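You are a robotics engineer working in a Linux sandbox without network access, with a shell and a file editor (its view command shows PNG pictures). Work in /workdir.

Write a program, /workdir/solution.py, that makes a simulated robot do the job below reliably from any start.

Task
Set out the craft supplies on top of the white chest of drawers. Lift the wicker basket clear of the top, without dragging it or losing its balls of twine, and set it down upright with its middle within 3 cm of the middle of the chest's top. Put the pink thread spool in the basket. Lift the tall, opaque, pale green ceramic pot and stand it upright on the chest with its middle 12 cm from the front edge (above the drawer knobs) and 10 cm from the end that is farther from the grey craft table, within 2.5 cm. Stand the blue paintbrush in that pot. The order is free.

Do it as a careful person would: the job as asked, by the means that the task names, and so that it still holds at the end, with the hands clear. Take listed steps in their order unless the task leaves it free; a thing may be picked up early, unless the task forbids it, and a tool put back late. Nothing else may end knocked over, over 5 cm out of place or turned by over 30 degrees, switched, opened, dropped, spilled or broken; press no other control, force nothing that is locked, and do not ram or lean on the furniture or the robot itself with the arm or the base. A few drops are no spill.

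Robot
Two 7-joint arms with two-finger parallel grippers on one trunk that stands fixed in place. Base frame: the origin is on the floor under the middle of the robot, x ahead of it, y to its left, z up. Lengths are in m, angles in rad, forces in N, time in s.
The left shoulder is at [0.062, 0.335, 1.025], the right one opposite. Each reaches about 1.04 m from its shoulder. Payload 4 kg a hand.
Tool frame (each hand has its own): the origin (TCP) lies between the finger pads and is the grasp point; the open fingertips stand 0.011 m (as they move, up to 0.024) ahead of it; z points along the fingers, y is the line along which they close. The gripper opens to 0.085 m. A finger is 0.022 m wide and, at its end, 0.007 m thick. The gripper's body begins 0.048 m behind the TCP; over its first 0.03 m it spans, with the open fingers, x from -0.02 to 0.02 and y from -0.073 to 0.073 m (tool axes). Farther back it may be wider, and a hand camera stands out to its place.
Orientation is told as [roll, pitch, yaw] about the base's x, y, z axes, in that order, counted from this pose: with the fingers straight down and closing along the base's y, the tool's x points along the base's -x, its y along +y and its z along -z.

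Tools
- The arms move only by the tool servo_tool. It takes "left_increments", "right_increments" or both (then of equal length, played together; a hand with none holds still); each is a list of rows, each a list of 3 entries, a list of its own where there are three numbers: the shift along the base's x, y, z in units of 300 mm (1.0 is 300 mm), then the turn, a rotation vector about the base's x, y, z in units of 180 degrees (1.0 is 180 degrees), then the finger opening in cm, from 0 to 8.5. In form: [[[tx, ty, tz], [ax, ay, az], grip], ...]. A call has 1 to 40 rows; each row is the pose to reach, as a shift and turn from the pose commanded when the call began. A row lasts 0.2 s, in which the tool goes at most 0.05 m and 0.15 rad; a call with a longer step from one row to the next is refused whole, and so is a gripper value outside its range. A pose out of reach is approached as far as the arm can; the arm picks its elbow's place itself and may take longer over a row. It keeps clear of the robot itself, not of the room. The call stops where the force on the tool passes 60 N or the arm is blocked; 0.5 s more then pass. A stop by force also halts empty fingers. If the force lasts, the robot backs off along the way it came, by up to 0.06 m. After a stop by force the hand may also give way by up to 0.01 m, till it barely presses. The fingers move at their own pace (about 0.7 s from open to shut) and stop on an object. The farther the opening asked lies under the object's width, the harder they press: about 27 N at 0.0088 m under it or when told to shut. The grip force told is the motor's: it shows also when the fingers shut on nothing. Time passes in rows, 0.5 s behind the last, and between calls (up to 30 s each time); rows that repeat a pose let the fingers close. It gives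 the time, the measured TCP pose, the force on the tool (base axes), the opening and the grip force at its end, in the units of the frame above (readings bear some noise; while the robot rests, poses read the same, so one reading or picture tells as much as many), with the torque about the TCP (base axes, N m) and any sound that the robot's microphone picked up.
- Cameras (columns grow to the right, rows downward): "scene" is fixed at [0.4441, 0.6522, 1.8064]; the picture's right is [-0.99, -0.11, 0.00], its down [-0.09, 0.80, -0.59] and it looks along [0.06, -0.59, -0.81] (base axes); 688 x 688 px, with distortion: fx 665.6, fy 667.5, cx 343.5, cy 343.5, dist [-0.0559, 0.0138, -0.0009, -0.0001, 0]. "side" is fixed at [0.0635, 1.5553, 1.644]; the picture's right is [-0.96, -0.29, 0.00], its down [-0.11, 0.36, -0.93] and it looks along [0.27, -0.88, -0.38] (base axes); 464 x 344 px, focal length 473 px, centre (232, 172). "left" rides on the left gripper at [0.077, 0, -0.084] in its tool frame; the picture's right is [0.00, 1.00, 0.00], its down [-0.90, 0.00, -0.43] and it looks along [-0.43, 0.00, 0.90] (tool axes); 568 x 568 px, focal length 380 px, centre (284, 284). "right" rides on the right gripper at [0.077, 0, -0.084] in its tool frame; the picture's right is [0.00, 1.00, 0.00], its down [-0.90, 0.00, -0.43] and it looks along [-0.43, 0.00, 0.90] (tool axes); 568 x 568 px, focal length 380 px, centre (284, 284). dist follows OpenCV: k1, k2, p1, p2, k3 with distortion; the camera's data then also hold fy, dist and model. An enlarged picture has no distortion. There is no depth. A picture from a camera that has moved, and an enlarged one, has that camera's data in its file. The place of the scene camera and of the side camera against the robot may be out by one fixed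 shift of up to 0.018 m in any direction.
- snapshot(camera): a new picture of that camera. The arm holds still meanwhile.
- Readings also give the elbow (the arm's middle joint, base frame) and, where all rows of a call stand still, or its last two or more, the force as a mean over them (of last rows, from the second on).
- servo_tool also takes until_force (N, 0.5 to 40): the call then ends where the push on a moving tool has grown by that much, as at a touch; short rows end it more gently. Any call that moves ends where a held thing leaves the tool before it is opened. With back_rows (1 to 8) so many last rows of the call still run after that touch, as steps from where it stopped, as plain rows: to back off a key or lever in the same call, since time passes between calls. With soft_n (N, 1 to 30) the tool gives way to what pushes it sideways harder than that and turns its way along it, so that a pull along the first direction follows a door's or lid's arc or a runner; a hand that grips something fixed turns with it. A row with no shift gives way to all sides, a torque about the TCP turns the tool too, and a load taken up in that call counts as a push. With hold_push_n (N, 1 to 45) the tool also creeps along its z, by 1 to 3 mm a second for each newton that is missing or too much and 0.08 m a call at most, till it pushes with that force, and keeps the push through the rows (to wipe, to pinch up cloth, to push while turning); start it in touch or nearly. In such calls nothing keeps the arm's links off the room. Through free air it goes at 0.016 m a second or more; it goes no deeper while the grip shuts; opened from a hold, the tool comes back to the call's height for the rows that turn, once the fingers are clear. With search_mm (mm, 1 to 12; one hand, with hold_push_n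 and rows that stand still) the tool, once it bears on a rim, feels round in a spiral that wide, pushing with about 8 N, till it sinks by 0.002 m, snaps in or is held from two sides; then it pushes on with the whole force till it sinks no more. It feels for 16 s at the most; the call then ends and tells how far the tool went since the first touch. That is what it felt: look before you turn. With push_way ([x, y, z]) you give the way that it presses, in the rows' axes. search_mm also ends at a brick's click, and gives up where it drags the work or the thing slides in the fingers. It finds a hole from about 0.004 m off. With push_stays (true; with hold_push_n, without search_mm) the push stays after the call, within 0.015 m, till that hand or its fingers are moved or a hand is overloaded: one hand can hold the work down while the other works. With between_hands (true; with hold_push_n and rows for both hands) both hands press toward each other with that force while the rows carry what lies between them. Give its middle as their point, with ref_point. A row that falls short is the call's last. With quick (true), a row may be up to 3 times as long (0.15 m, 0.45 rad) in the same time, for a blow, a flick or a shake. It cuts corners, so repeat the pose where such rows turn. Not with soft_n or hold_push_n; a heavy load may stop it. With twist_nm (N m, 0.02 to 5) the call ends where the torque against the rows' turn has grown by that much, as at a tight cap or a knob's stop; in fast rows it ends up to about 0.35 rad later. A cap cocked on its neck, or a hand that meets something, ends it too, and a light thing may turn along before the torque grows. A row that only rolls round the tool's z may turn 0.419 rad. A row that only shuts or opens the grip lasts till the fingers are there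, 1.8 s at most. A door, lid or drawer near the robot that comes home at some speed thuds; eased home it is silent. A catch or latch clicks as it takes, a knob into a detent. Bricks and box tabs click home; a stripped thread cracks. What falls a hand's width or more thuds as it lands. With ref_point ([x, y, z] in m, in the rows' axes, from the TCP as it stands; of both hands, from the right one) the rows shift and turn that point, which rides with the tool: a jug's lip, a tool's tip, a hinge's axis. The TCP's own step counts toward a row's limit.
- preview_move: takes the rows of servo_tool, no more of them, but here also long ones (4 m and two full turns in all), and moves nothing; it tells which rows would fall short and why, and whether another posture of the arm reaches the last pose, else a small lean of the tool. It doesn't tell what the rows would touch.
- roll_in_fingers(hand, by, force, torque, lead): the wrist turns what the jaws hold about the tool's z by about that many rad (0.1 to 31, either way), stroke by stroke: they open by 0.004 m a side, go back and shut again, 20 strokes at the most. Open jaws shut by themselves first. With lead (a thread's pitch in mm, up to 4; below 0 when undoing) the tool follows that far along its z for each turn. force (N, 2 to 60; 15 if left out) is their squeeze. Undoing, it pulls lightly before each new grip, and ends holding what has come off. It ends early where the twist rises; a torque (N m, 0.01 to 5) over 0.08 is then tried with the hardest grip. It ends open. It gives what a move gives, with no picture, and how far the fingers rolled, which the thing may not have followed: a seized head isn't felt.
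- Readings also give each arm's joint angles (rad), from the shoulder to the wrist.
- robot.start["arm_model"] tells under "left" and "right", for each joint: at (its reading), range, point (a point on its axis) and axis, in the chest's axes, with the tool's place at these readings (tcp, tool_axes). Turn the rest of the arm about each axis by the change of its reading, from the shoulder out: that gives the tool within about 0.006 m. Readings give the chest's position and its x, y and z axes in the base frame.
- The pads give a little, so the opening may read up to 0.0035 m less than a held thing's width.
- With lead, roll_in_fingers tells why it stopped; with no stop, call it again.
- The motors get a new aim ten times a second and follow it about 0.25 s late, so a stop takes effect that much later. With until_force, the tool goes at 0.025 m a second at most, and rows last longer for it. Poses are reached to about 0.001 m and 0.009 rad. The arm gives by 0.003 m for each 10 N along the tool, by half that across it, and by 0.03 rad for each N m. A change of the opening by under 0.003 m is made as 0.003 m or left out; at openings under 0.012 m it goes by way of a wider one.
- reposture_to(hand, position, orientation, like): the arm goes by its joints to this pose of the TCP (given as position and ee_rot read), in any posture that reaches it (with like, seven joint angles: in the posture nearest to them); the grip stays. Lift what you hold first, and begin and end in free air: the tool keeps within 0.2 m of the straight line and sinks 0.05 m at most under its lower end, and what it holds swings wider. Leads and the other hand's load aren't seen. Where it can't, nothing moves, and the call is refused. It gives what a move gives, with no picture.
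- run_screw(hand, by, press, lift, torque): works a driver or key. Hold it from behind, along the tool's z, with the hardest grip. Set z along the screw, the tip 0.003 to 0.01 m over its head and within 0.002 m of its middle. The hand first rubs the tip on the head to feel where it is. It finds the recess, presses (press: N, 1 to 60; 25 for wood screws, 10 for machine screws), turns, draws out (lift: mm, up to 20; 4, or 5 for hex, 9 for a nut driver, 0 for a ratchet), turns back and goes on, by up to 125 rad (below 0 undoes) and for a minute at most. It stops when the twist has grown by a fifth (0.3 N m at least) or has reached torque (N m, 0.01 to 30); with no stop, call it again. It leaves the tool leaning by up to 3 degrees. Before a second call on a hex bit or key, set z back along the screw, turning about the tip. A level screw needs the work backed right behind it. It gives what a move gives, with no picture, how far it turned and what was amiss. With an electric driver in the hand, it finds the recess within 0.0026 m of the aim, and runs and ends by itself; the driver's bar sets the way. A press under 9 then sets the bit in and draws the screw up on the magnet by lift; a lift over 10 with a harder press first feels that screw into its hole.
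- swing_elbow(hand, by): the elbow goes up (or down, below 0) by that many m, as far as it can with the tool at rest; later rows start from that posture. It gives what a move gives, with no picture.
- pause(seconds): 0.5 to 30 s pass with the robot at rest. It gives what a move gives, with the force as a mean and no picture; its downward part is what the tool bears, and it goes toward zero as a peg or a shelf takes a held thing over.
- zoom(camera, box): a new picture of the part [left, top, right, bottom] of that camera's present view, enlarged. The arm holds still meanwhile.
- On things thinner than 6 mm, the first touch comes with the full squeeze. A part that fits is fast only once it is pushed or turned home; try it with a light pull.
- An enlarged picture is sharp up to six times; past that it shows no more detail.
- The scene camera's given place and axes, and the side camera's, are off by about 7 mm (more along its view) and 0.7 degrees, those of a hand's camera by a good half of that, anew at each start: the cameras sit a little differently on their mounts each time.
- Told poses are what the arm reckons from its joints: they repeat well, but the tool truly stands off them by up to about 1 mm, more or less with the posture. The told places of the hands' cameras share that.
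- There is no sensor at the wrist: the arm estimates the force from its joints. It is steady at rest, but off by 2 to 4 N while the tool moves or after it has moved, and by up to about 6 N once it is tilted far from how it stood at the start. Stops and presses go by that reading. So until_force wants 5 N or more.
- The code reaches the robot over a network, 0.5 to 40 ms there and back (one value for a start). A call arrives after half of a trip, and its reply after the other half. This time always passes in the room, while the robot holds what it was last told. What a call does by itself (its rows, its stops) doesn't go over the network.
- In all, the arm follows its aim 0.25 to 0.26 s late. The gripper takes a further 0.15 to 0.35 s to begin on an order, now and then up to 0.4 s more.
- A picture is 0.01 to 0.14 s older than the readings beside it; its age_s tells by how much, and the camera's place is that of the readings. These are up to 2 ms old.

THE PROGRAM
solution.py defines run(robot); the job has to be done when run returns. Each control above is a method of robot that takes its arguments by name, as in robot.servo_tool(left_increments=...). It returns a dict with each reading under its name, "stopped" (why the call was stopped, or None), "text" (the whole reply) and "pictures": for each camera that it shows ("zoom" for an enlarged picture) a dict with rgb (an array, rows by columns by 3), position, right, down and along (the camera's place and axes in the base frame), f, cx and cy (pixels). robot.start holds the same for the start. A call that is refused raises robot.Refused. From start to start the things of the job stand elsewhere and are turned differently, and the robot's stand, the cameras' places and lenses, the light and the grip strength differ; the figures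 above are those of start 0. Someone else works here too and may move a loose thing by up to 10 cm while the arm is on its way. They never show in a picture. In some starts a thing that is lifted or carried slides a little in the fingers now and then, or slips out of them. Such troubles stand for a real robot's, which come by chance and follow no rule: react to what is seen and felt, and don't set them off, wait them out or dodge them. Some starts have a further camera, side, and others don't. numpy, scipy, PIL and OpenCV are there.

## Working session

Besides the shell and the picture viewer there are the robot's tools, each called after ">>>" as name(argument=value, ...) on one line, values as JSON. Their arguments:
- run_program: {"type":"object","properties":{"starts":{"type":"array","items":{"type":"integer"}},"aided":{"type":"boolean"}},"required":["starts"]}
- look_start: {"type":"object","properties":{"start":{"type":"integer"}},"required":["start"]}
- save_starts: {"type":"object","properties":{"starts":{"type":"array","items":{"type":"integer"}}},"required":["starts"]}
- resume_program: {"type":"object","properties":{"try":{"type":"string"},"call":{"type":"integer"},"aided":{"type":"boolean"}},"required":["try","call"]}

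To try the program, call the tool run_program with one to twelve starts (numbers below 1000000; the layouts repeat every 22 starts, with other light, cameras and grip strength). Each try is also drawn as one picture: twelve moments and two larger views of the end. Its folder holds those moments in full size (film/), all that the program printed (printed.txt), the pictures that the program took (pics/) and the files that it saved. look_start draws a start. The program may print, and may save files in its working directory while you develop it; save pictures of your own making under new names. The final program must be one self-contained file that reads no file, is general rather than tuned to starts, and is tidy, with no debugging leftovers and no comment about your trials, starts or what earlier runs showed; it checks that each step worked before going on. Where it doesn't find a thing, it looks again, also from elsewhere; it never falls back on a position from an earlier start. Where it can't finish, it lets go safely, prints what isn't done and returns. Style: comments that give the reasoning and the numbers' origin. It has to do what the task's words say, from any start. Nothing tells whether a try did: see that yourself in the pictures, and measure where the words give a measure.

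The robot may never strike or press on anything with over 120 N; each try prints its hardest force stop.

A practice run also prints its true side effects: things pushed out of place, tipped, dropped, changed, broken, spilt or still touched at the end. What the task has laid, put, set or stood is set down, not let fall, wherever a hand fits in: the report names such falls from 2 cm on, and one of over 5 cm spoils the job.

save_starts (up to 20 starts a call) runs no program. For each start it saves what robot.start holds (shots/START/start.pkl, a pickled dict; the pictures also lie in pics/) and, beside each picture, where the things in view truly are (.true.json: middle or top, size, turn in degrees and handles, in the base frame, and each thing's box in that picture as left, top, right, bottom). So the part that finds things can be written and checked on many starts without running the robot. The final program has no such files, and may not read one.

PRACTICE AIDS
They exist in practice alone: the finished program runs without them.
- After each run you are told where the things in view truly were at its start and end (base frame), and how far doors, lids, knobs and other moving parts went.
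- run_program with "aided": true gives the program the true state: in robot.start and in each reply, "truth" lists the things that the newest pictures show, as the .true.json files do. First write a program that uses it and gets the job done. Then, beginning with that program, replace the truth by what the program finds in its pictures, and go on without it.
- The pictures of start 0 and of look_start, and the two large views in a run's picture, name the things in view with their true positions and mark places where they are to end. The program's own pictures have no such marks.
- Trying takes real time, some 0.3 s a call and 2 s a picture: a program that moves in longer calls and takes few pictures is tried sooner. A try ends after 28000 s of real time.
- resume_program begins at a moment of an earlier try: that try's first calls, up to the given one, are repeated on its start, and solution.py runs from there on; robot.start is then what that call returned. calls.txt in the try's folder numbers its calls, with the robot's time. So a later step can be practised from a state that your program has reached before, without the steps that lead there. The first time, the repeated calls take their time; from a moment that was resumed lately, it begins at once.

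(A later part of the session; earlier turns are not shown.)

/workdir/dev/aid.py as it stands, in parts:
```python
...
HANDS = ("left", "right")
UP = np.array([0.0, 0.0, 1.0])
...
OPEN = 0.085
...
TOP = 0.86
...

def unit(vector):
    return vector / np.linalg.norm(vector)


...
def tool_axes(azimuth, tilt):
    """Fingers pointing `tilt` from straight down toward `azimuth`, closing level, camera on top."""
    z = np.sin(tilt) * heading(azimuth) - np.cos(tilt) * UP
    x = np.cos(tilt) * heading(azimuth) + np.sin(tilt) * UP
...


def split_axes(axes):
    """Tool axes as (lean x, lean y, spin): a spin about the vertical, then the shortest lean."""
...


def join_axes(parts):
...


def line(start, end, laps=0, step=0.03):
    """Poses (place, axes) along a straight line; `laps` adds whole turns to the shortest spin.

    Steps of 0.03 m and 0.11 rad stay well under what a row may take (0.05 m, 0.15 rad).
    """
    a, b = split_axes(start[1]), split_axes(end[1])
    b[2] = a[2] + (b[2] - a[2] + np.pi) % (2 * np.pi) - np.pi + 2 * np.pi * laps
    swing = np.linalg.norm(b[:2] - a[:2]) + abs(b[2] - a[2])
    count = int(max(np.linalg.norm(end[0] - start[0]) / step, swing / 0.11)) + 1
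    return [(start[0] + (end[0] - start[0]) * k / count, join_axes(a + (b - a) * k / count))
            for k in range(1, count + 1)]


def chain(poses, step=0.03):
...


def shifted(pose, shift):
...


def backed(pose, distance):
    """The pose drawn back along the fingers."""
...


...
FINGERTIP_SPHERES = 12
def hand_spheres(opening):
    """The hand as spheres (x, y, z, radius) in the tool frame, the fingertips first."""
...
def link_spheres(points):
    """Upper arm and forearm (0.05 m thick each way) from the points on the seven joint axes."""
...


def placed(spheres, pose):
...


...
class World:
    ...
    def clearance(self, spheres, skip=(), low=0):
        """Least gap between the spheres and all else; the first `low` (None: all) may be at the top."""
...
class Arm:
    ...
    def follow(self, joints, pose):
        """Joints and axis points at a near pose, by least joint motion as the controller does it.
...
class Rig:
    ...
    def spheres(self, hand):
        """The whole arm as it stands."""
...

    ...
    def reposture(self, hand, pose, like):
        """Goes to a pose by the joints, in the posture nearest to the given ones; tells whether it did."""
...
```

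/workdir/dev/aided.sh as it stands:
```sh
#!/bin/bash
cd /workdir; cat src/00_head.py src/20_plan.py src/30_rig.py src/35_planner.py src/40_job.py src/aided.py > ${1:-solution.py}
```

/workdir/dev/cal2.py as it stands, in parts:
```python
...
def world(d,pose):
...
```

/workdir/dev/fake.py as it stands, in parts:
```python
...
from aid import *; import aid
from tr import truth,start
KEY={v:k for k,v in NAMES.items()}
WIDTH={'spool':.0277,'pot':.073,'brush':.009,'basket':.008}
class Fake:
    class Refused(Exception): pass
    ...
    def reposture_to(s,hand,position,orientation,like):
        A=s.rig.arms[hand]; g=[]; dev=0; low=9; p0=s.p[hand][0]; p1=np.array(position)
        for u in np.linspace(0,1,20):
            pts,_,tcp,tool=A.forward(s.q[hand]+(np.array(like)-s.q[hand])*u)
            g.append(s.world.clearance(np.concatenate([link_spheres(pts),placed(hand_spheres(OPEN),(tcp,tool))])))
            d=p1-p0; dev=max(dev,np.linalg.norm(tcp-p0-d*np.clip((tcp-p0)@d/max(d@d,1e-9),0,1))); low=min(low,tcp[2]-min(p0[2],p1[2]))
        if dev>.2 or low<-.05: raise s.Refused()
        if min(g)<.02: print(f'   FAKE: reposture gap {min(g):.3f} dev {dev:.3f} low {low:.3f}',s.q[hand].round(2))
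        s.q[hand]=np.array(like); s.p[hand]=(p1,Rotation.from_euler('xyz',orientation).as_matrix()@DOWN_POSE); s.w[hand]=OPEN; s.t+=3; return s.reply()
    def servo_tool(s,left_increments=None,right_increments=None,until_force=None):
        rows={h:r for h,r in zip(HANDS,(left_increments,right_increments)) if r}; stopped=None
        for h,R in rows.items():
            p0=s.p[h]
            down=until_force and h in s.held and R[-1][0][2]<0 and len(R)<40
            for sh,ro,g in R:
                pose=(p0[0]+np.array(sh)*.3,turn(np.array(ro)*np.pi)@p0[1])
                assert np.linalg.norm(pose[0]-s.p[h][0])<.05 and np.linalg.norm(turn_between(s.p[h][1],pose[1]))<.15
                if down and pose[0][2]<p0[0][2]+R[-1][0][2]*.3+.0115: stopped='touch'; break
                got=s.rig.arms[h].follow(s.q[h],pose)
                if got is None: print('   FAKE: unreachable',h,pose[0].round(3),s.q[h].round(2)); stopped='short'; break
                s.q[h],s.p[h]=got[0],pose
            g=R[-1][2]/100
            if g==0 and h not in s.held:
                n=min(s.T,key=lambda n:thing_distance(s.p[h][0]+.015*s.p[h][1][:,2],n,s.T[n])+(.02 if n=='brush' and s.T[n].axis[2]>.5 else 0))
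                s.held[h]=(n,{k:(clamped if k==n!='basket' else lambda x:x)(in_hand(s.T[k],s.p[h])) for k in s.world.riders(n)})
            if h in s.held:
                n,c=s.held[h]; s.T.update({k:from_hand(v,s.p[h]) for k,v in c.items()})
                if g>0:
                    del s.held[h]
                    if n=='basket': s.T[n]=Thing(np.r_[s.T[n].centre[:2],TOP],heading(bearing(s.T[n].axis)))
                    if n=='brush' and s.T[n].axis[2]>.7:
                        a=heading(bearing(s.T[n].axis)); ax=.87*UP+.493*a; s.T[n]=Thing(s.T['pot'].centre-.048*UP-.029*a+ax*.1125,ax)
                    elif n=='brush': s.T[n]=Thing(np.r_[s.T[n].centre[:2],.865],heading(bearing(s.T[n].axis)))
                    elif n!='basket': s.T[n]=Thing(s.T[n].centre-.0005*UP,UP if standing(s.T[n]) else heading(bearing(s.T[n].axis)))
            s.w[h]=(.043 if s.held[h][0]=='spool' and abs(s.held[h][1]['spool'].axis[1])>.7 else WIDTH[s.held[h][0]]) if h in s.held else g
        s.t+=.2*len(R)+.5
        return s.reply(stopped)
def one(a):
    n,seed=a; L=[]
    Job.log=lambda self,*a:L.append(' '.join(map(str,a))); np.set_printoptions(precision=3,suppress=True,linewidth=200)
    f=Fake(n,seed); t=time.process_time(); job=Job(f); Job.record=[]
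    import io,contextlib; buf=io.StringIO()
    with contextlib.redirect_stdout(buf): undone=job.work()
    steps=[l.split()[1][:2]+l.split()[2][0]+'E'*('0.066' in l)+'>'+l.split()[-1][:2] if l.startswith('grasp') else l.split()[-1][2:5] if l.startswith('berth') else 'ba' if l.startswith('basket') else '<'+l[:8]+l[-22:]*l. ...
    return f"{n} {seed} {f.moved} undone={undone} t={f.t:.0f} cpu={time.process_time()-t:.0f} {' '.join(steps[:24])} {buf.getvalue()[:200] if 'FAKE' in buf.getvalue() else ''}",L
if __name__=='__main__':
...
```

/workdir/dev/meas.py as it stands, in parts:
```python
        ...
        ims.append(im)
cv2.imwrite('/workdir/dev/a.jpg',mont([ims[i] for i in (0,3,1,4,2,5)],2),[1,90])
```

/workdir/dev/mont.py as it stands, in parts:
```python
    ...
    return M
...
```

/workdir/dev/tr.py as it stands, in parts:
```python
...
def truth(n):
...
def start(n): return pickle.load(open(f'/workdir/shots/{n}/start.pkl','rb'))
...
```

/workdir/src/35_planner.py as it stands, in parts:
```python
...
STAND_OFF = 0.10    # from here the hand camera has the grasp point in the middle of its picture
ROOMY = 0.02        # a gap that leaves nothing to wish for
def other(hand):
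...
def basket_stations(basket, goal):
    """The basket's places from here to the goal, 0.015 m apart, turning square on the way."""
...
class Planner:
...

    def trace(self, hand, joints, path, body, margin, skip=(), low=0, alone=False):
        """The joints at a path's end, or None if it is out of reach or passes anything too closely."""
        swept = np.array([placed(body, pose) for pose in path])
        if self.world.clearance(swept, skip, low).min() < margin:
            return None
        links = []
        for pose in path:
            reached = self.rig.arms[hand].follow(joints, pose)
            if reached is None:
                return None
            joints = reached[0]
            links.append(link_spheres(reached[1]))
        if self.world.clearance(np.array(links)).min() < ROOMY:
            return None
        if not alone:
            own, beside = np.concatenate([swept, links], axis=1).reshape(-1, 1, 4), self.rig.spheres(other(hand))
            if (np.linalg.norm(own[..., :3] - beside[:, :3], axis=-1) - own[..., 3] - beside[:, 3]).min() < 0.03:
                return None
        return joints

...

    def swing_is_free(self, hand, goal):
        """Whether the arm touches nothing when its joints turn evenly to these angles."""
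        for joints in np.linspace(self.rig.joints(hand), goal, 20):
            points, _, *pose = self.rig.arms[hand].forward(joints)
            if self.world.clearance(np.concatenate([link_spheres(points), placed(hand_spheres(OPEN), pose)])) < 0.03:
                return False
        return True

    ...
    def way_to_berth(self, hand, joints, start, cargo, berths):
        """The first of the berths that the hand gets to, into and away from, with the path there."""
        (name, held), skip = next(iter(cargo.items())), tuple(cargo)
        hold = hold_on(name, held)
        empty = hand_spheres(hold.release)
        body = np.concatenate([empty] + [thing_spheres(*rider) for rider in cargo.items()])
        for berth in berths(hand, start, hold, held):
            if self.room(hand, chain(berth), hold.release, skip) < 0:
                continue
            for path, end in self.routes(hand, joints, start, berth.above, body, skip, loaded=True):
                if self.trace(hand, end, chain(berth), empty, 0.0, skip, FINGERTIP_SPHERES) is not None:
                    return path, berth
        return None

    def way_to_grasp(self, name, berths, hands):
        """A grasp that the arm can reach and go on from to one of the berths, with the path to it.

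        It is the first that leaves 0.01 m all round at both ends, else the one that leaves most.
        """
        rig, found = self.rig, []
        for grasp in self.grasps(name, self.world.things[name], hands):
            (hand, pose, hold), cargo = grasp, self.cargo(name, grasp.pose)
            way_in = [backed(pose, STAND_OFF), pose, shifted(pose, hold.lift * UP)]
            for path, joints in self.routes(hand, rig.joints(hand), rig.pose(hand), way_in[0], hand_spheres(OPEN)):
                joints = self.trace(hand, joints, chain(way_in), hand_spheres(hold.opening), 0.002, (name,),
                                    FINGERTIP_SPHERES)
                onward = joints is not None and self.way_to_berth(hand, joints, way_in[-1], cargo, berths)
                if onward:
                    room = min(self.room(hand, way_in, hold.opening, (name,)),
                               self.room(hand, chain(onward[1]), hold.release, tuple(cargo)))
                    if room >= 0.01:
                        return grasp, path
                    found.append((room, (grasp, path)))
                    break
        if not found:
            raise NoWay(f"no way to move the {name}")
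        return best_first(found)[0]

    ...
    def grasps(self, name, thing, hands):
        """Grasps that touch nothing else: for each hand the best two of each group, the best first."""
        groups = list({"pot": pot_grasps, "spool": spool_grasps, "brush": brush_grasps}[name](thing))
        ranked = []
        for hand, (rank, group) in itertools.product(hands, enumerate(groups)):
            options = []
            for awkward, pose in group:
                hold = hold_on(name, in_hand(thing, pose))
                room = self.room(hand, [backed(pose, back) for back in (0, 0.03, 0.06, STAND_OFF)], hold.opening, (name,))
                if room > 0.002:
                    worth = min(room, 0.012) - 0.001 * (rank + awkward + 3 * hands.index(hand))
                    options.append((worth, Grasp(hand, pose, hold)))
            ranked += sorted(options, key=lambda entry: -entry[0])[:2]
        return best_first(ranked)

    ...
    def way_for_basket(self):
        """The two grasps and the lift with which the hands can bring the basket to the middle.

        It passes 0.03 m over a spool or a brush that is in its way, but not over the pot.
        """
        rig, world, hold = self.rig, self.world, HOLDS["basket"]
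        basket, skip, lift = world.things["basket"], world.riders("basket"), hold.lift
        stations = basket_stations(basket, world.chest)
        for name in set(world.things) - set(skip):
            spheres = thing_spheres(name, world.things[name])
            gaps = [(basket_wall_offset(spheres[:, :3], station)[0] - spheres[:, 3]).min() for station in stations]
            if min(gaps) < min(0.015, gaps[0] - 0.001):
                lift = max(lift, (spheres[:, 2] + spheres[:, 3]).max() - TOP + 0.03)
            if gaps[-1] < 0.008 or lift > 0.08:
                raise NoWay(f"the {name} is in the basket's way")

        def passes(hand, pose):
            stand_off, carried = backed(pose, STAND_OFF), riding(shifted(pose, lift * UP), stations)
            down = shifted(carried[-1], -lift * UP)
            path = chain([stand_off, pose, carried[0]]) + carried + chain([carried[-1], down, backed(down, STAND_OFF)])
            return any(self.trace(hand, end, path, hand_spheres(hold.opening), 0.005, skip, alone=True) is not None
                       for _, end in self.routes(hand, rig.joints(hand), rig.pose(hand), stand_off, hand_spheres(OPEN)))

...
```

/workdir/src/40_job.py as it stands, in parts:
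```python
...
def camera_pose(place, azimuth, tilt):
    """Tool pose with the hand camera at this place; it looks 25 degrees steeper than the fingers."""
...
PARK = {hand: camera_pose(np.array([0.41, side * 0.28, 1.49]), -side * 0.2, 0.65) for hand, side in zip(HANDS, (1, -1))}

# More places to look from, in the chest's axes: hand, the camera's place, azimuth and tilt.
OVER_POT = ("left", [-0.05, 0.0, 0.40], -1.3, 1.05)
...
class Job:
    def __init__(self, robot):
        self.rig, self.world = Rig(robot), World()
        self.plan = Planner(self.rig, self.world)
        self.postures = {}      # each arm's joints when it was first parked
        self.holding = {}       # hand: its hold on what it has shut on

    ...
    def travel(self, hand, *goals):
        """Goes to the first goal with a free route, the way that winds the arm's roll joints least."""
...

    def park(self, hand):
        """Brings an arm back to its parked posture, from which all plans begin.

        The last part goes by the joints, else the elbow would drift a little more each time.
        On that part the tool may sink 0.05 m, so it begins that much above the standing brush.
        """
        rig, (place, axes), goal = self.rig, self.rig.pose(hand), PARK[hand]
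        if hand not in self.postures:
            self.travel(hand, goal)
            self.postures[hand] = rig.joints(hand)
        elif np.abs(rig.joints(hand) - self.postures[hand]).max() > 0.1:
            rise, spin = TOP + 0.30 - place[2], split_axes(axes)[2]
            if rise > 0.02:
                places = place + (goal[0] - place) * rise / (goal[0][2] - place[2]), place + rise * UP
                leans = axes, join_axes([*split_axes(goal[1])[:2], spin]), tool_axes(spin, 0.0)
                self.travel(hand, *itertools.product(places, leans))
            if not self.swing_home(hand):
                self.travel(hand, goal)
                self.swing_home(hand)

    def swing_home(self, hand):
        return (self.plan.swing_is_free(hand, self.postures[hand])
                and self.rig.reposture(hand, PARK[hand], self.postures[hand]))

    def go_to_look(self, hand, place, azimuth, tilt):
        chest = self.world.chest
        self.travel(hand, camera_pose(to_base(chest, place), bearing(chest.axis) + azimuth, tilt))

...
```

```bash
cd /workdir; python - <<'E'
s=open('src/35_planner.py').read()
a=s.index('    def trace(self'); b=s.index('    def swing_is_free')
s=s[:a]+'''    def is_clear(self, path, body, margin, skip=(), low=0):
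        return self.world.clearance(np.array([placed(body, pose) for pose in path]), skip, low).min() >= margin

    def trace(self, hand, joints, path, body, alone=False):
        """The joints at a path's end; None if it is out of reach, or too near the room or the other arm."""
        links = []
        for pose in path:
            reached = self.rig.arms[hand].follow(joints, pose)
            if reached is None:
                return None
            joints = reached[0]
            links.append(link_spheres(reached[1]))
        if self.world.clearance(np.array(links)).min() < ROOMY:
            return None
        if not alone:
            own = np.concatenate(links + [placed(body, pose) for pose in path])[:, None]
            beside = self.rig.spheres(other(hand))
            if (np.linalg.norm(own[..., :3] - beside[:, :3], axis=-1) - own[..., 3] - beside[:, 3]).min() < 0.03:
                return None
        return joints

    def routes(self, hand, joints, start, goal, body, skip=(), loaded=False):
        """Free paths with their end joints: the hand spins the short way round, or else the long way."""
        ends = self.world.clearance(np.array([placed(body, start), placed(body, goal)]), skip)
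        margin = min(0.015, ends.min() - 0.001)
        spin = wrapped(split_axes(goal[1])[2] - split_axes(start[1])[2])
        for laps in (0, -np.sign(spin)) if abs(spin) > 1.2 else (0,):
            low, high = ((path for path in paths(start, goal, laps) if self.is_clear(path, body, margin, skip))
                         for paths in (low_paths, high_paths))
            for path in itertools.chain(itertools.islice(low, 0, 9 * loaded, 4), high):
                end = self.trace(hand, joints, path, body)
                if end is not None:
                    yield path, end
                    break

'''+s[b:]
s=s.replace("if self.trace(hand, end, chain(berth), empty, 0.0, skip, FINGERTIP_SPHERES) is not None:","if self.trace(hand, end, chain(berth), empty) is not None:")
s=s.replace('''                joints = self.trace(hand, joints, chain(way_in), hand_spheres(hold.opening), 0.002, (name,),
                                    FINGERTIP_SPHERES)
''','''                joints = self.trace(hand, joints, chain(way_in), hand_spheres(hold.opening))
''')
s=s.replace('''                room = self.room(hand, [backed(pose, back) for back in (0, 0.03, 0.06, STAND_OFF)], hold.opening, (name,))
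''','''                way_in = chain([backed(pose, STAND_OFF + 0.03), pose, shifted(pose, hold.lift * UP)])
                room = self.room(hand, way_in[1:], hold.opening, (name,))
''')
s=s.replace('''                way_in = chain([backed(pose, STAND_OFF + 0.03), pose, shifted(pose, hold.lift * UP)])
                room = self.room(hand, way_in[1:], hold.opening, (name,))
''','''                way_in = [backed(pose, back) for back in np.linspace(STAND_OFF, 0, 5)] + [shifted(pose, hold.lift * UP)]
                room = self.room(hand, way_in, hold.opening, (name,))
''')
s=s.replace('''            return any(self.trace(hand, end, path, hand_spheres(hold.opening), 0.005, skip, alone=True) is not None
                       for _, end in self.routes(hand, rig.joints(hand), rig.pose(hand), stand_off, hand_spheres(OPEN)))''','''            return self.is_clear(path, body, 0.005, skip) and any(
                self.trace(hand, end, path, body, alone=True) is not None
                for _, end in self.routes(hand, rig.joints(hand), rig.pose(hand), stand_off, hand_spheres(OPEN)))''')
s=s.replace('''        stations = basket_stations(basket, world.chest)
        for name''','''        stations, body = basket_stations(basket, world.chest), hand_spheres(hold.opening)
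        for name''')
open('src/35_planner.py','w').write(s)

s=open('src/00_head.py').read()
s=s.replace('''def unit(vector):''','''def wrapped(angle):
    return (angle + np.pi) % (2 * np.pi) - np.pi


def unit(vector):''')
s=s.replace("b[2] = a[2] + (b[2] - a[2] + np.pi) % (2 * np.pi) - np.pi + 2 * np.pi * laps","b[2] = a[2] + wrapped(b[2] - a[2]) + 2 * np.pi * laps")
open('src/00_head.py','w').write(s)

s=open('src/40_job.py').read()
s=s.replace('''        self.postures = {}      # each arm's joints when it was first parked
''','''        self.postures = {hand: self.rig.arms[hand].follow(ELBOW_UP, PARK[hand])[0] for hand in HANDS}
''')
s=s.replace('''# More places to look from''','''ELBOW_UP = np.array([0.0, -0.2, 0.0, 1.2, 0.0, 1.55, 0.0])      # about the joints there, with no roll

# More places to look from''')
a=s.index('    def park(self'); b=s.index('    def go_to_look')
s=s[:a]+'''    def park(self, hand):
        """Brings an arm to its parked posture, from which all plans begin.

        The last part goes by the joints, else the elbow would drift a little more each time.
        On that part the tool may sink 0.05 m, so it begins that much above the standing brush.
        """
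        rig, (place, axes), goal = self.rig, self.rig.pose(hand), PARK[hand]
        if self.world.chest is None:
            self.travel(hand, goal)
        elif place[2] < TOP + 0.28:
            rise, spin = TOP + 0.30 - place[2], split_axes(axes)[2]
            places = place + (goal[0] - place) * rise / (goal[0][2] - place[2]), place + rise * UP
            leans = axes, join_axes([*split_axes(goal[1])[:2], spin]), tool_axes(spin, 0.0)
            self.travel(hand, *itertools.product(places, leans))
        if not self.swing_home(hand):
            self.travel(hand, goal)
            self.swing_home(hand)

    def swing_home(self, hand):
        rig, posture = self.rig, self.postures[hand]
        return np.abs(rig.joints(hand) - posture).max() < 0.1 or (
            self.plan.swing_is_free(hand, posture) and rig.reposture(hand, PARK[hand], posture))

'''+s[b:]
open('src/40_job.py','w').write(s)

s=open('dev/fake.py').read()
s=s.replace("s.q[h],s.p[h]=got[0],pose","s.q[h],s.p[h]=got[0],pose; P=got[1]; sp=P[5]-P[1]\n                if s.t>20: s.sw=max(getattr(s,'sw',0),np.degrees(np.arccos(min(1,unit(np.cross(sp,P[3]-P[1]))@unit(np.cross(sp,UP))))))")
s=s.replace("if dev>.2 or low<-.05: raise s.Refused()","if dev>.2 or low<-.05: print('FAKE refused',hand); raise s.Refused()")
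s=s.replace("cpu={time.process_time()-t:.0f}","cpu={time.process_time()-t:.0f} sw={f.sw:.0f}")
s=s.replace("from tr import truth,start","""from tr import truth,start
if os.environ.get('PK'):
    x,tl=eval(os.environ['PK']); aid.PARK.update({hand: camera_pose(np.array([x, side * 0.28, 1.49]), -side * 0.2, tl) for hand, side in zip(HANDS, (1, -1))})""")
open('dev/fake.py','w').write(s)
E
sh dev/aided.sh dev/aid.py; for pk in "(.41,.65)" "(.51,.57)"; do echo $pk; PK=$pk timeout 280 python dev/fake.py "range(22)" "[0]" 2>&1 | sed 's/<NOWAY no way to move the /<NW /g; s/None undone=\[\]//' | cut -c1-130 | grep . ; done
```

```text
(.41,.65)
0 0  t=161 cpu=4 sw=46 spl>ba 013 013 pol>go 02 02 brr>po 015 015 ba 
1 0  t=199 cpu=13 sw=24 spl>ba 008 008 brr>sp 02 02 pol>go 02 02 brr>po 013 013 ba 
2 0  t=167 cpu=4 sw=35 spl>ba 013 013 pol>go 02 02 brr>po 015 015 ba 
3 0  t=155 cpu=3 sw=15 spl>ba 012 012 pol>go 02 02 brr>po 015 015 ba 
4 0  t=161 cpu=5 sw=22 spl>ba 008 008 pol>go 02 02 brr>po 015 015 ba 
5 0  t=156 cpu=5 sw=29 spl>ba 010 010 pol>go 02 02 brr>po 014 014 ba 
6 0  t=155 cpu=2 sw=29 spl>ba 014 014 pol>go 02 02 brr>po 015 015 ba 
7 0  t=163 cpu=6 sw=38 spl>ba 007 007 pol>go 02 02 brr>po 015 015 ba 
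8 0  t=153 cpu=4 sw=17 spl>ba 010 010 pol>go 02 02 brr>po 012 012 ba 
9 0  t=159 cpu=7 sw=20 spl>ba 008 008 pol>go 02 02 brr>po 02 02 ba 
10 0  t=168 cpu=4 sw=23 spl>ba 012 012 pol>go 02 02 brr>po 013 013 ba 
11 0  t=154 cpu=3 sw=17 spl>ba 012 012 pol>go 02 02 brr>po 015 015 ba 
12 0  t=167 cpu=4 sw=25 spl>ba 012 012 pol>go 02 02 brr>po 013 013 ba 
13 0  t=155 cpu=9 sw=17 spl>ba 010 010 pol>go 02 02 brr>po 02 02 ba 
14 0  t=165 cpu=21 sw=16 spl>ba 014 014 pol>go 02 02 brr>po 012 012 ba 
15 0  t=159 cpu=5 sw=36 spl>ba 008 008 pol>go 02 02 brr>po 015 015 ba 
16 0  t=152 cpu=5 sw=30 spl>ba 007 007 pol>go 02 02 brr>po 02 02 ba 
17 0  t=158 cpu=3 sw=27 spl>ba 010 010 pol>go 02 02 brr>po 014 014 ba 
18 0  t=153 cpu=10 sw=32 spl>ba 010 010 pol>go 02 02 brr>po 014 014 ba 
19 0  t=157 cpu=3 sw=20 spl>ba 012 012 pol>go 02 02 brr>po 015 015 ba 
20 0  t=158 cpu=7 sw=31 spl>ba 006 006 pol>go 02 02 brr>po 015 015 ba 
21 0  t=167 cpu=4 sw=49 spl>ba 014 014 pol>go 02 02 brr>po 015 015 ba 
(.51,.57)
0 0  t=163 cpu=3 sw=42 spl>ba 013 013 pol>go 02 02 brr>po 015 015 ba 
1 0  t=200 cpu=14 sw=22 spl>ba 008 008 brr>sp 02 02 pol>go 02 02 brr>po 013 013 ba 
2 0  t=165 cpu=4 sw=32 spl>ba 013 013 pol>go 02 02 brr>po 015 015 ba 
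3 0  t=150 cpu=3 sw=15 spl>ba 012 012 pol>go 02 02 brr>po 015 015 ba 
4 0  t=159 cpu=7 sw=18 spl>ba 008 008 pol>go 02 02 brr>po 015 015 ba 
5 0  t=151 cpu=5 sw=27 spl>ba 010 010 pol>go 02 02 brr>po 014 014 ba 
6 0  t=153 cpu=3 sw=26 spl>ba 014 014 pol>go 02 02 brr>po 015 015 ba 
7 0  t=164 cpu=8 sw=27 spl>ba 007 007 pol>go 02 02 brr>po 015 015 ba 
8 0  t=153 cpu=4 sw=15 spl>ba 010 010 pol>go 02 02 brr>po 012 012 ba 
9 0  t=156 cpu=7 sw=27 spl>ba 008 008 pol>go 02 02 brr>po 02 02 ba 
10 0  t=163 cpu=4 sw=17 spl>ba 012 012 pol>go 02 02 brr>po 013 013 ba 
11 0  t=155 cpu=3 sw=19 spl>ba 012 012 pol>go 02 02 brr>po 015 015 ba 
12 0  t=162 cpu=4 sw=18 spl>ba 012 012 pol>go 02 02 brr>po 013 013 ba 
13 0  t=152 cpu=9 sw=26 spl>ba 010 010 pol>go 02 02 brr>po 02 02 ba 
14 0  t=163 cpu=20 sw=13 spl>ba 014 014 pol>go 02 02 brr>po 012 012 ba 
15 0  t=157 cpu=7 sw=32 spl>ba 008 008 pol>go 02 02 brr>po 015 015 ba 
16 0  t=156 cpu=7 sw=34 spl>ba 007 007 pol>go 02 02 brr>po 02 02 ba 
17 0  t=156 cpu=4 sw=18 spl>ba 010 010 pol>go 02 02 brr>po 014 014 ba 
18 0  t=154 cpu=10 sw=28 spl>ba 010 010 pol>go 02 02 brr>po 014 014 ba 
19 0  t=152 cpu=3 sw=15 spl>ba 012 012 pol>go 02 02 brr>po 015 015 ba 
20 0  t=156 cpu=6 sw=26 spl>ba 006 006 pol>go 02 02 brr>po 015 015 ba 
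21 0  t=166 cpu=4 sw=45 spl>ba 014 014 pol>go 02 02 brr>po 015 015 ba 
```

```bash
cd /workdir; cat dev/mm.py; cat > dev/ds.py <<'E'
"""Recorded views with their truth."""
import pickle,glob,json,os,cv2,numpy as np
def pic(path):
    j=json.load(open(path[:-4]+'.json')); p={k:(np.array(v) if isinstance(v,list) else v) for k,v in j.items()}
    p['rgb']=cv2.imread(path)[:,:,::-1].copy(); return p
def runs(pat='01[01]'): return sorted(glob.glob(f'/workdir/runs/{pat}_start*'),key=lambda d:(d.split('/')[-1][:3],int(d.split('start')[-1])))
def load(d):
    st,R=pickle.load(open(d+'/record.pkl','rb'))
    F=[f for f in sorted(glob.glob(d+'/pics/*.png')) if not os.path.basename(f).startswith('000')]
    for r,f in zip(R,F): r['file']=f; assert r['hand'] in f.split('/')[-1]
    return st,R[:len(F)]
E
cat runs/010_start5/pics/005_left.json; python - <<'E'
import sys; sys.path.insert(0,'dev')
from ds import *
st,R=load('runs/010_start5')
print([(os.path.basename(r['file'])[:-4],r['tag']) for r in R])
ims=[cv2.resize(cv2.imread(r['file']),(284,284),interpolation=cv2.INTER_AREA) for r in R]
for im,r in zip(ims,R): cv2.putText(im,r['tag']+' '+r['hand'][0],(3,14),0,.45,(0,255,255),1)
ims+= [np.zeros_like(ims[0])]*(-len(ims)%7)
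cv2.imwrite('dev/a.jpg',np.vstack([np.hstack(ims[i:i+7]) for i in range(0,len(ims),7)]))
E
```

```text
#!/usr/bin/env python3
"""mm.py out cols size files..."""
import sys,cv2,os
sys.path.insert(0,'/workdir/dev')
from mont import mont
out,cols,size=sys.argv[1],int(sys.argv[2]),int(sys.argv[3])
ims=[]
for f in sys.argv[4:]:
    im=cv2.imread(f); s=size/max(im.shape[:2])
    im=cv2.resize(im,None,fx=s,fy=s,interpolation=cv2.INTER_AREA if s<1 else cv2.INTER_CUBIC)
    cv2.putText(im,os.path.basename(f)[:-4],(4,14),0,0.5,(0,255,255),1); ims.append(im)
cv2.imwrite(out,mont(ims,cols),[1,90])
{"position": [0.4094, 0.2801, 1.492], "right": [-0.2015, -0.9796, -0.0029], "down": [-0.9591, 0.1978, -0.2024], "along": [0.1987, -0.038, -0.9793], "f": 379.8, "cx": 284.0, "cy": 284.0, "age_s": 0.024}[('005_left', 'survey'), ('006_right', 'survey'), ('009_left', 'confirm spool'), ('011_left', 'confirm spool'), ('014_left', 'confirm spool'), ('019_left', 'above basket'), ('031_left', 'survey'), ('032_right', 'survey'), ('035_left', 'confirm pot'), ('037_left', 'confirm pot'), ('040_left', 'confirm pot'), ('045_left', 'above top'), ('055_left', 'survey'), ('056_right', 'survey'), ('059_right', 'confirm brush'), ('061_right', 'confirm brush'), ('065_right', 'confirm brush'), ('071_left', 'survey'), ('072_right', 'survey'), ('075_right', 'confirm brush'), ('077_right', 'confirm brush'), ('081_right', 'confirm brush'), ('087_left', 'above pot'), ('088_right', 'above pot'), ('100_left', 'survey'), ('101_right', 'survey'), ('105_left', 'confirm basket'), ('106_right', 'confirm basket'), ('108_left', 'confirm basket'), ('109_right', 'confirm basket'), ('112_left', 'confirm basket'), ('113_right', 'confirm basket'), ('117_left', 'lifted'), ('118_right', 'lifted'), ('130_left', 'survey'), ('131_right',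 'survey')]
```

View /workdir/dev/a.jpg

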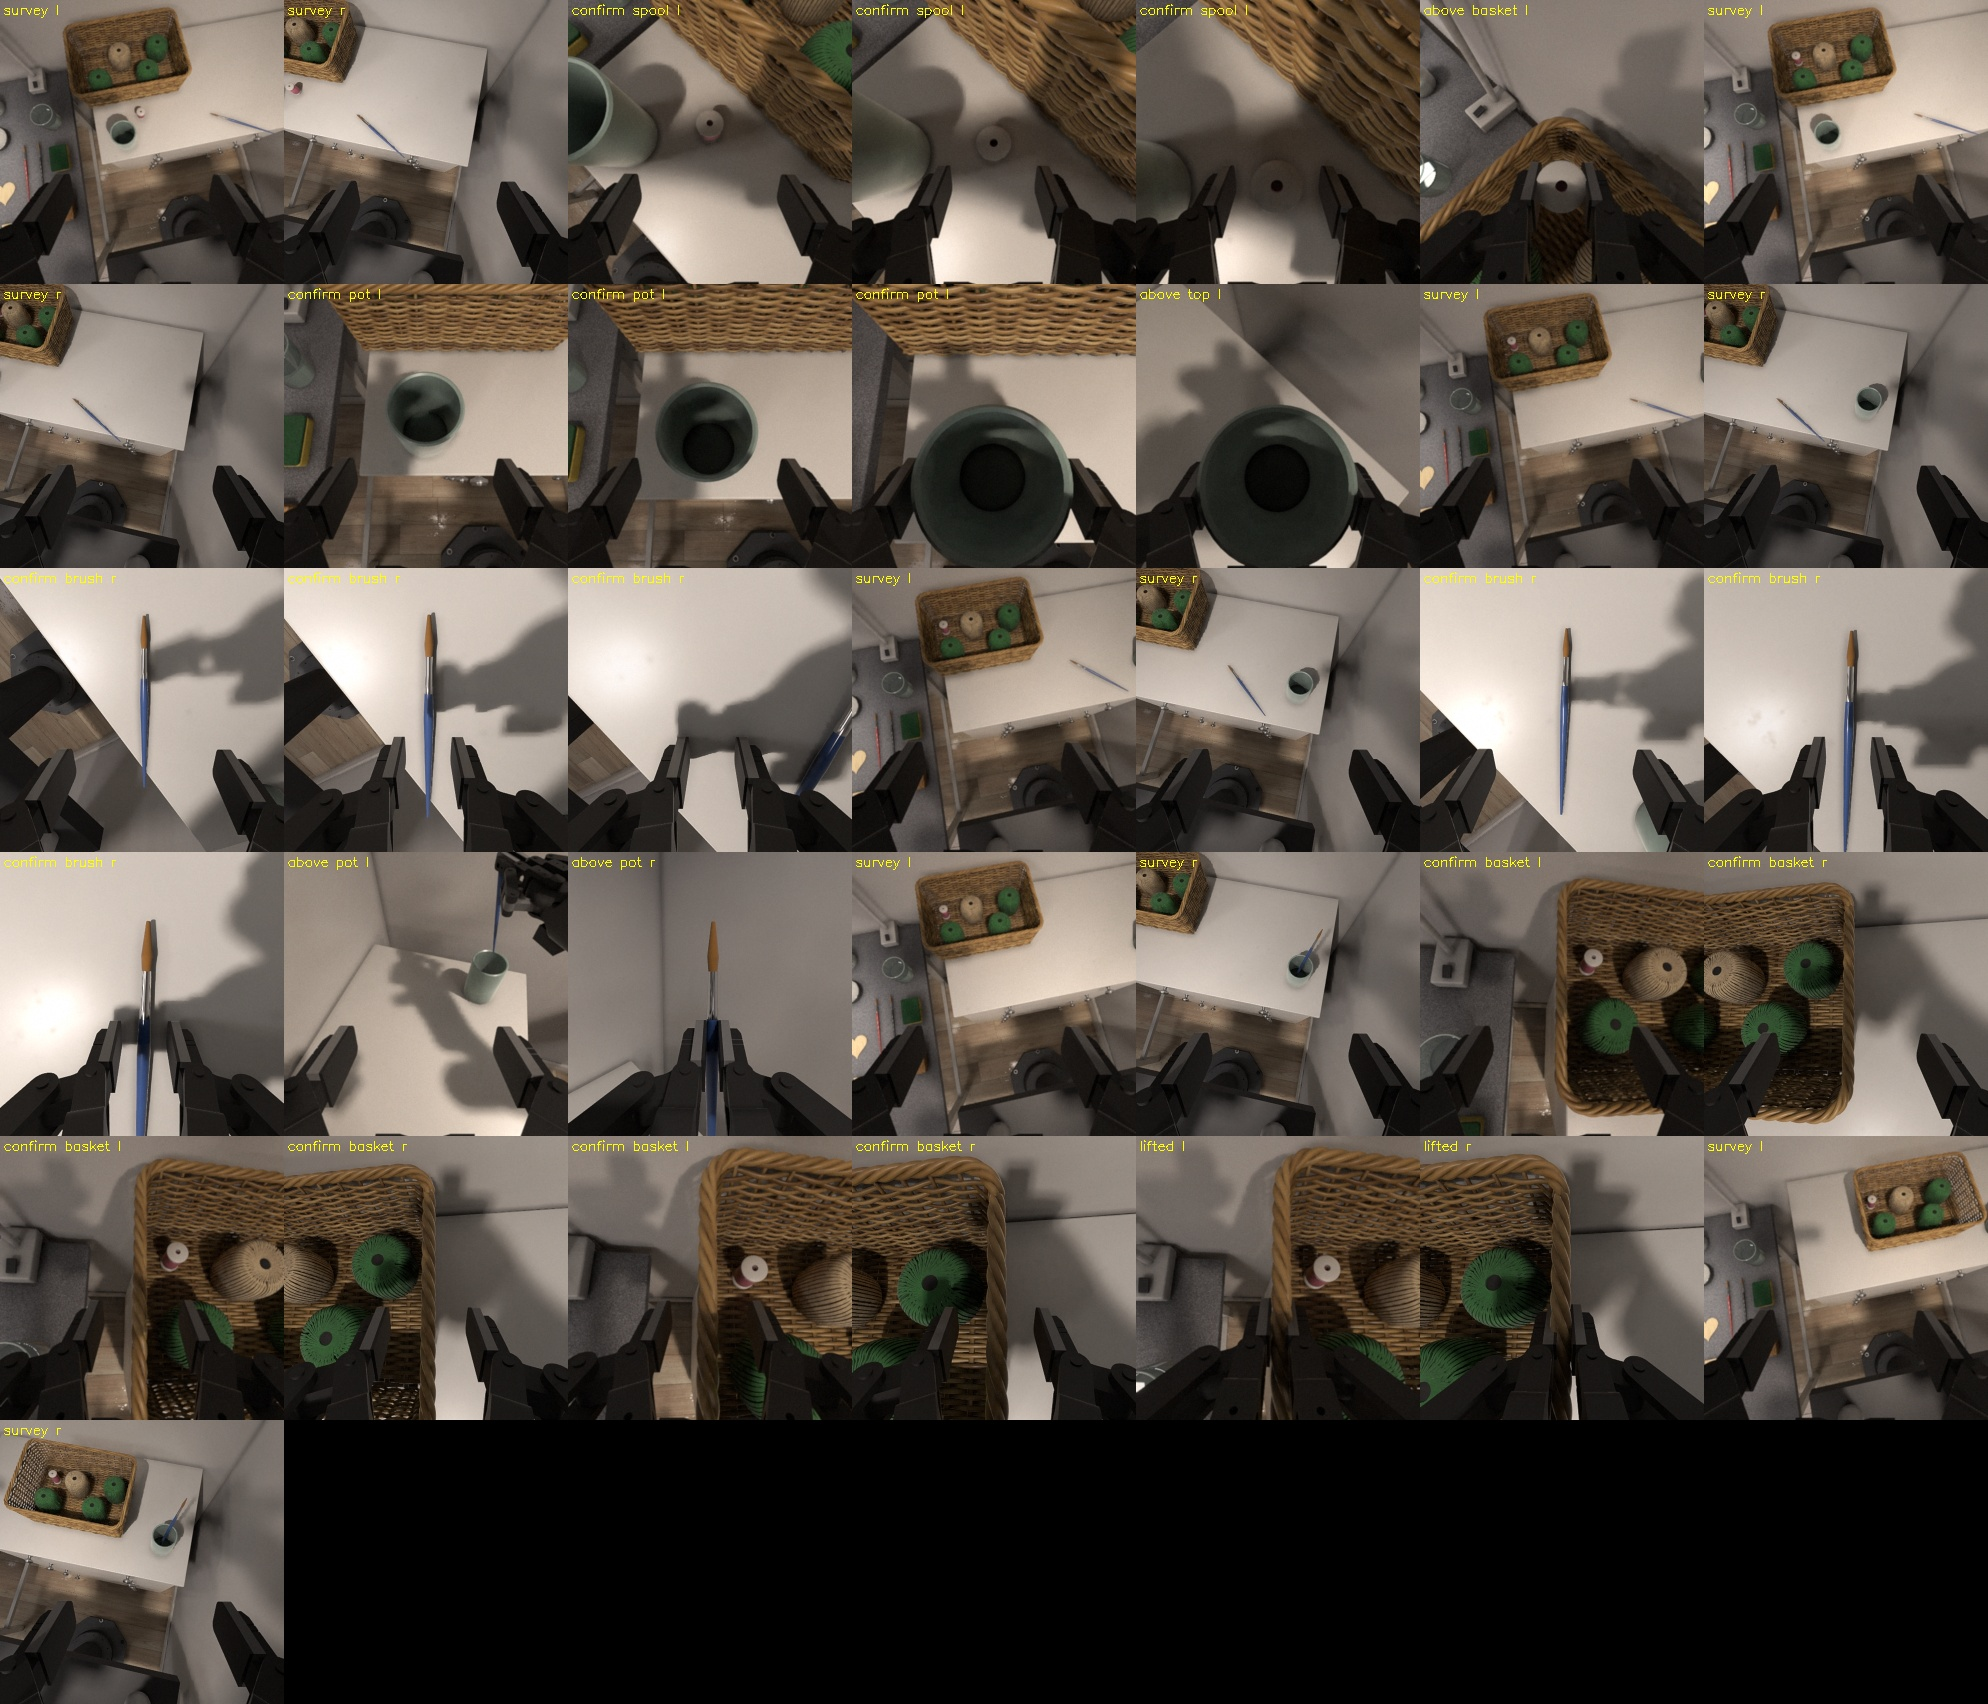

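```bash
cd /workdir; cat runs/010_start5/pics/000_scene.json; echo; python - <<'E'
import sys; sys.path.insert(0,'dev')
from ds import *
ims=[]
for d in runs():
    if d.endswith('011_start3'): continue
    ims.append(cv2.resize(cv2.imread(d+'/pics/000_scene.png'),(250,250),interpolation=cv2.INTER_AREA))
    cv2.putText(ims[-1],d.split('start')[-1],(3,14),0,.5,(0,255,255),1)
ims+= [np.zeros_like(ims[0])]*(-len(ims)%8)
cv2.imwrite('dev/a.jpg',np.vstack([np.hstack(ims[i:i+8]) for i in range(0,len(ims),8)]))
ims=[]
for d in runs():
    if d.endswith('011_start3'): continue
    st,R=load(d)
    ims.append(np.hstack([cv2.resize(cv2.imread(r['file'])[:400],(250,176),interpolation=cv2.INTER_AREA) for r in R[:2]]))
    cv2.putText(ims[-1],d.split('start')[-1],(3,14),0,.5,(0,255,255),1)
ims+= [np.zeros_like(ims[0])]*(-len(ims)%4)
cv2.imwrite('dev/b.jpg',np.vstack([np.hstack(ims[i:i+4]) for i in range(0,len(ims),4)]))
E
```

```text
{"position": [0.5811, 0.7364, 1.7727], "right": [-0.999, 0.0436, 0.0], "down": [0.033, 0.756, -0.6537], "along": [-0.0285, -0.6531, -0.7568], "f": 706.8, "cx": 343.5, "cy": 343.5, "fy": 708.8, "dist": [-0.0559, 0.0138, -0.0009, -0.0001, 0], "model": "radial", "age_s": 0.044}
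```

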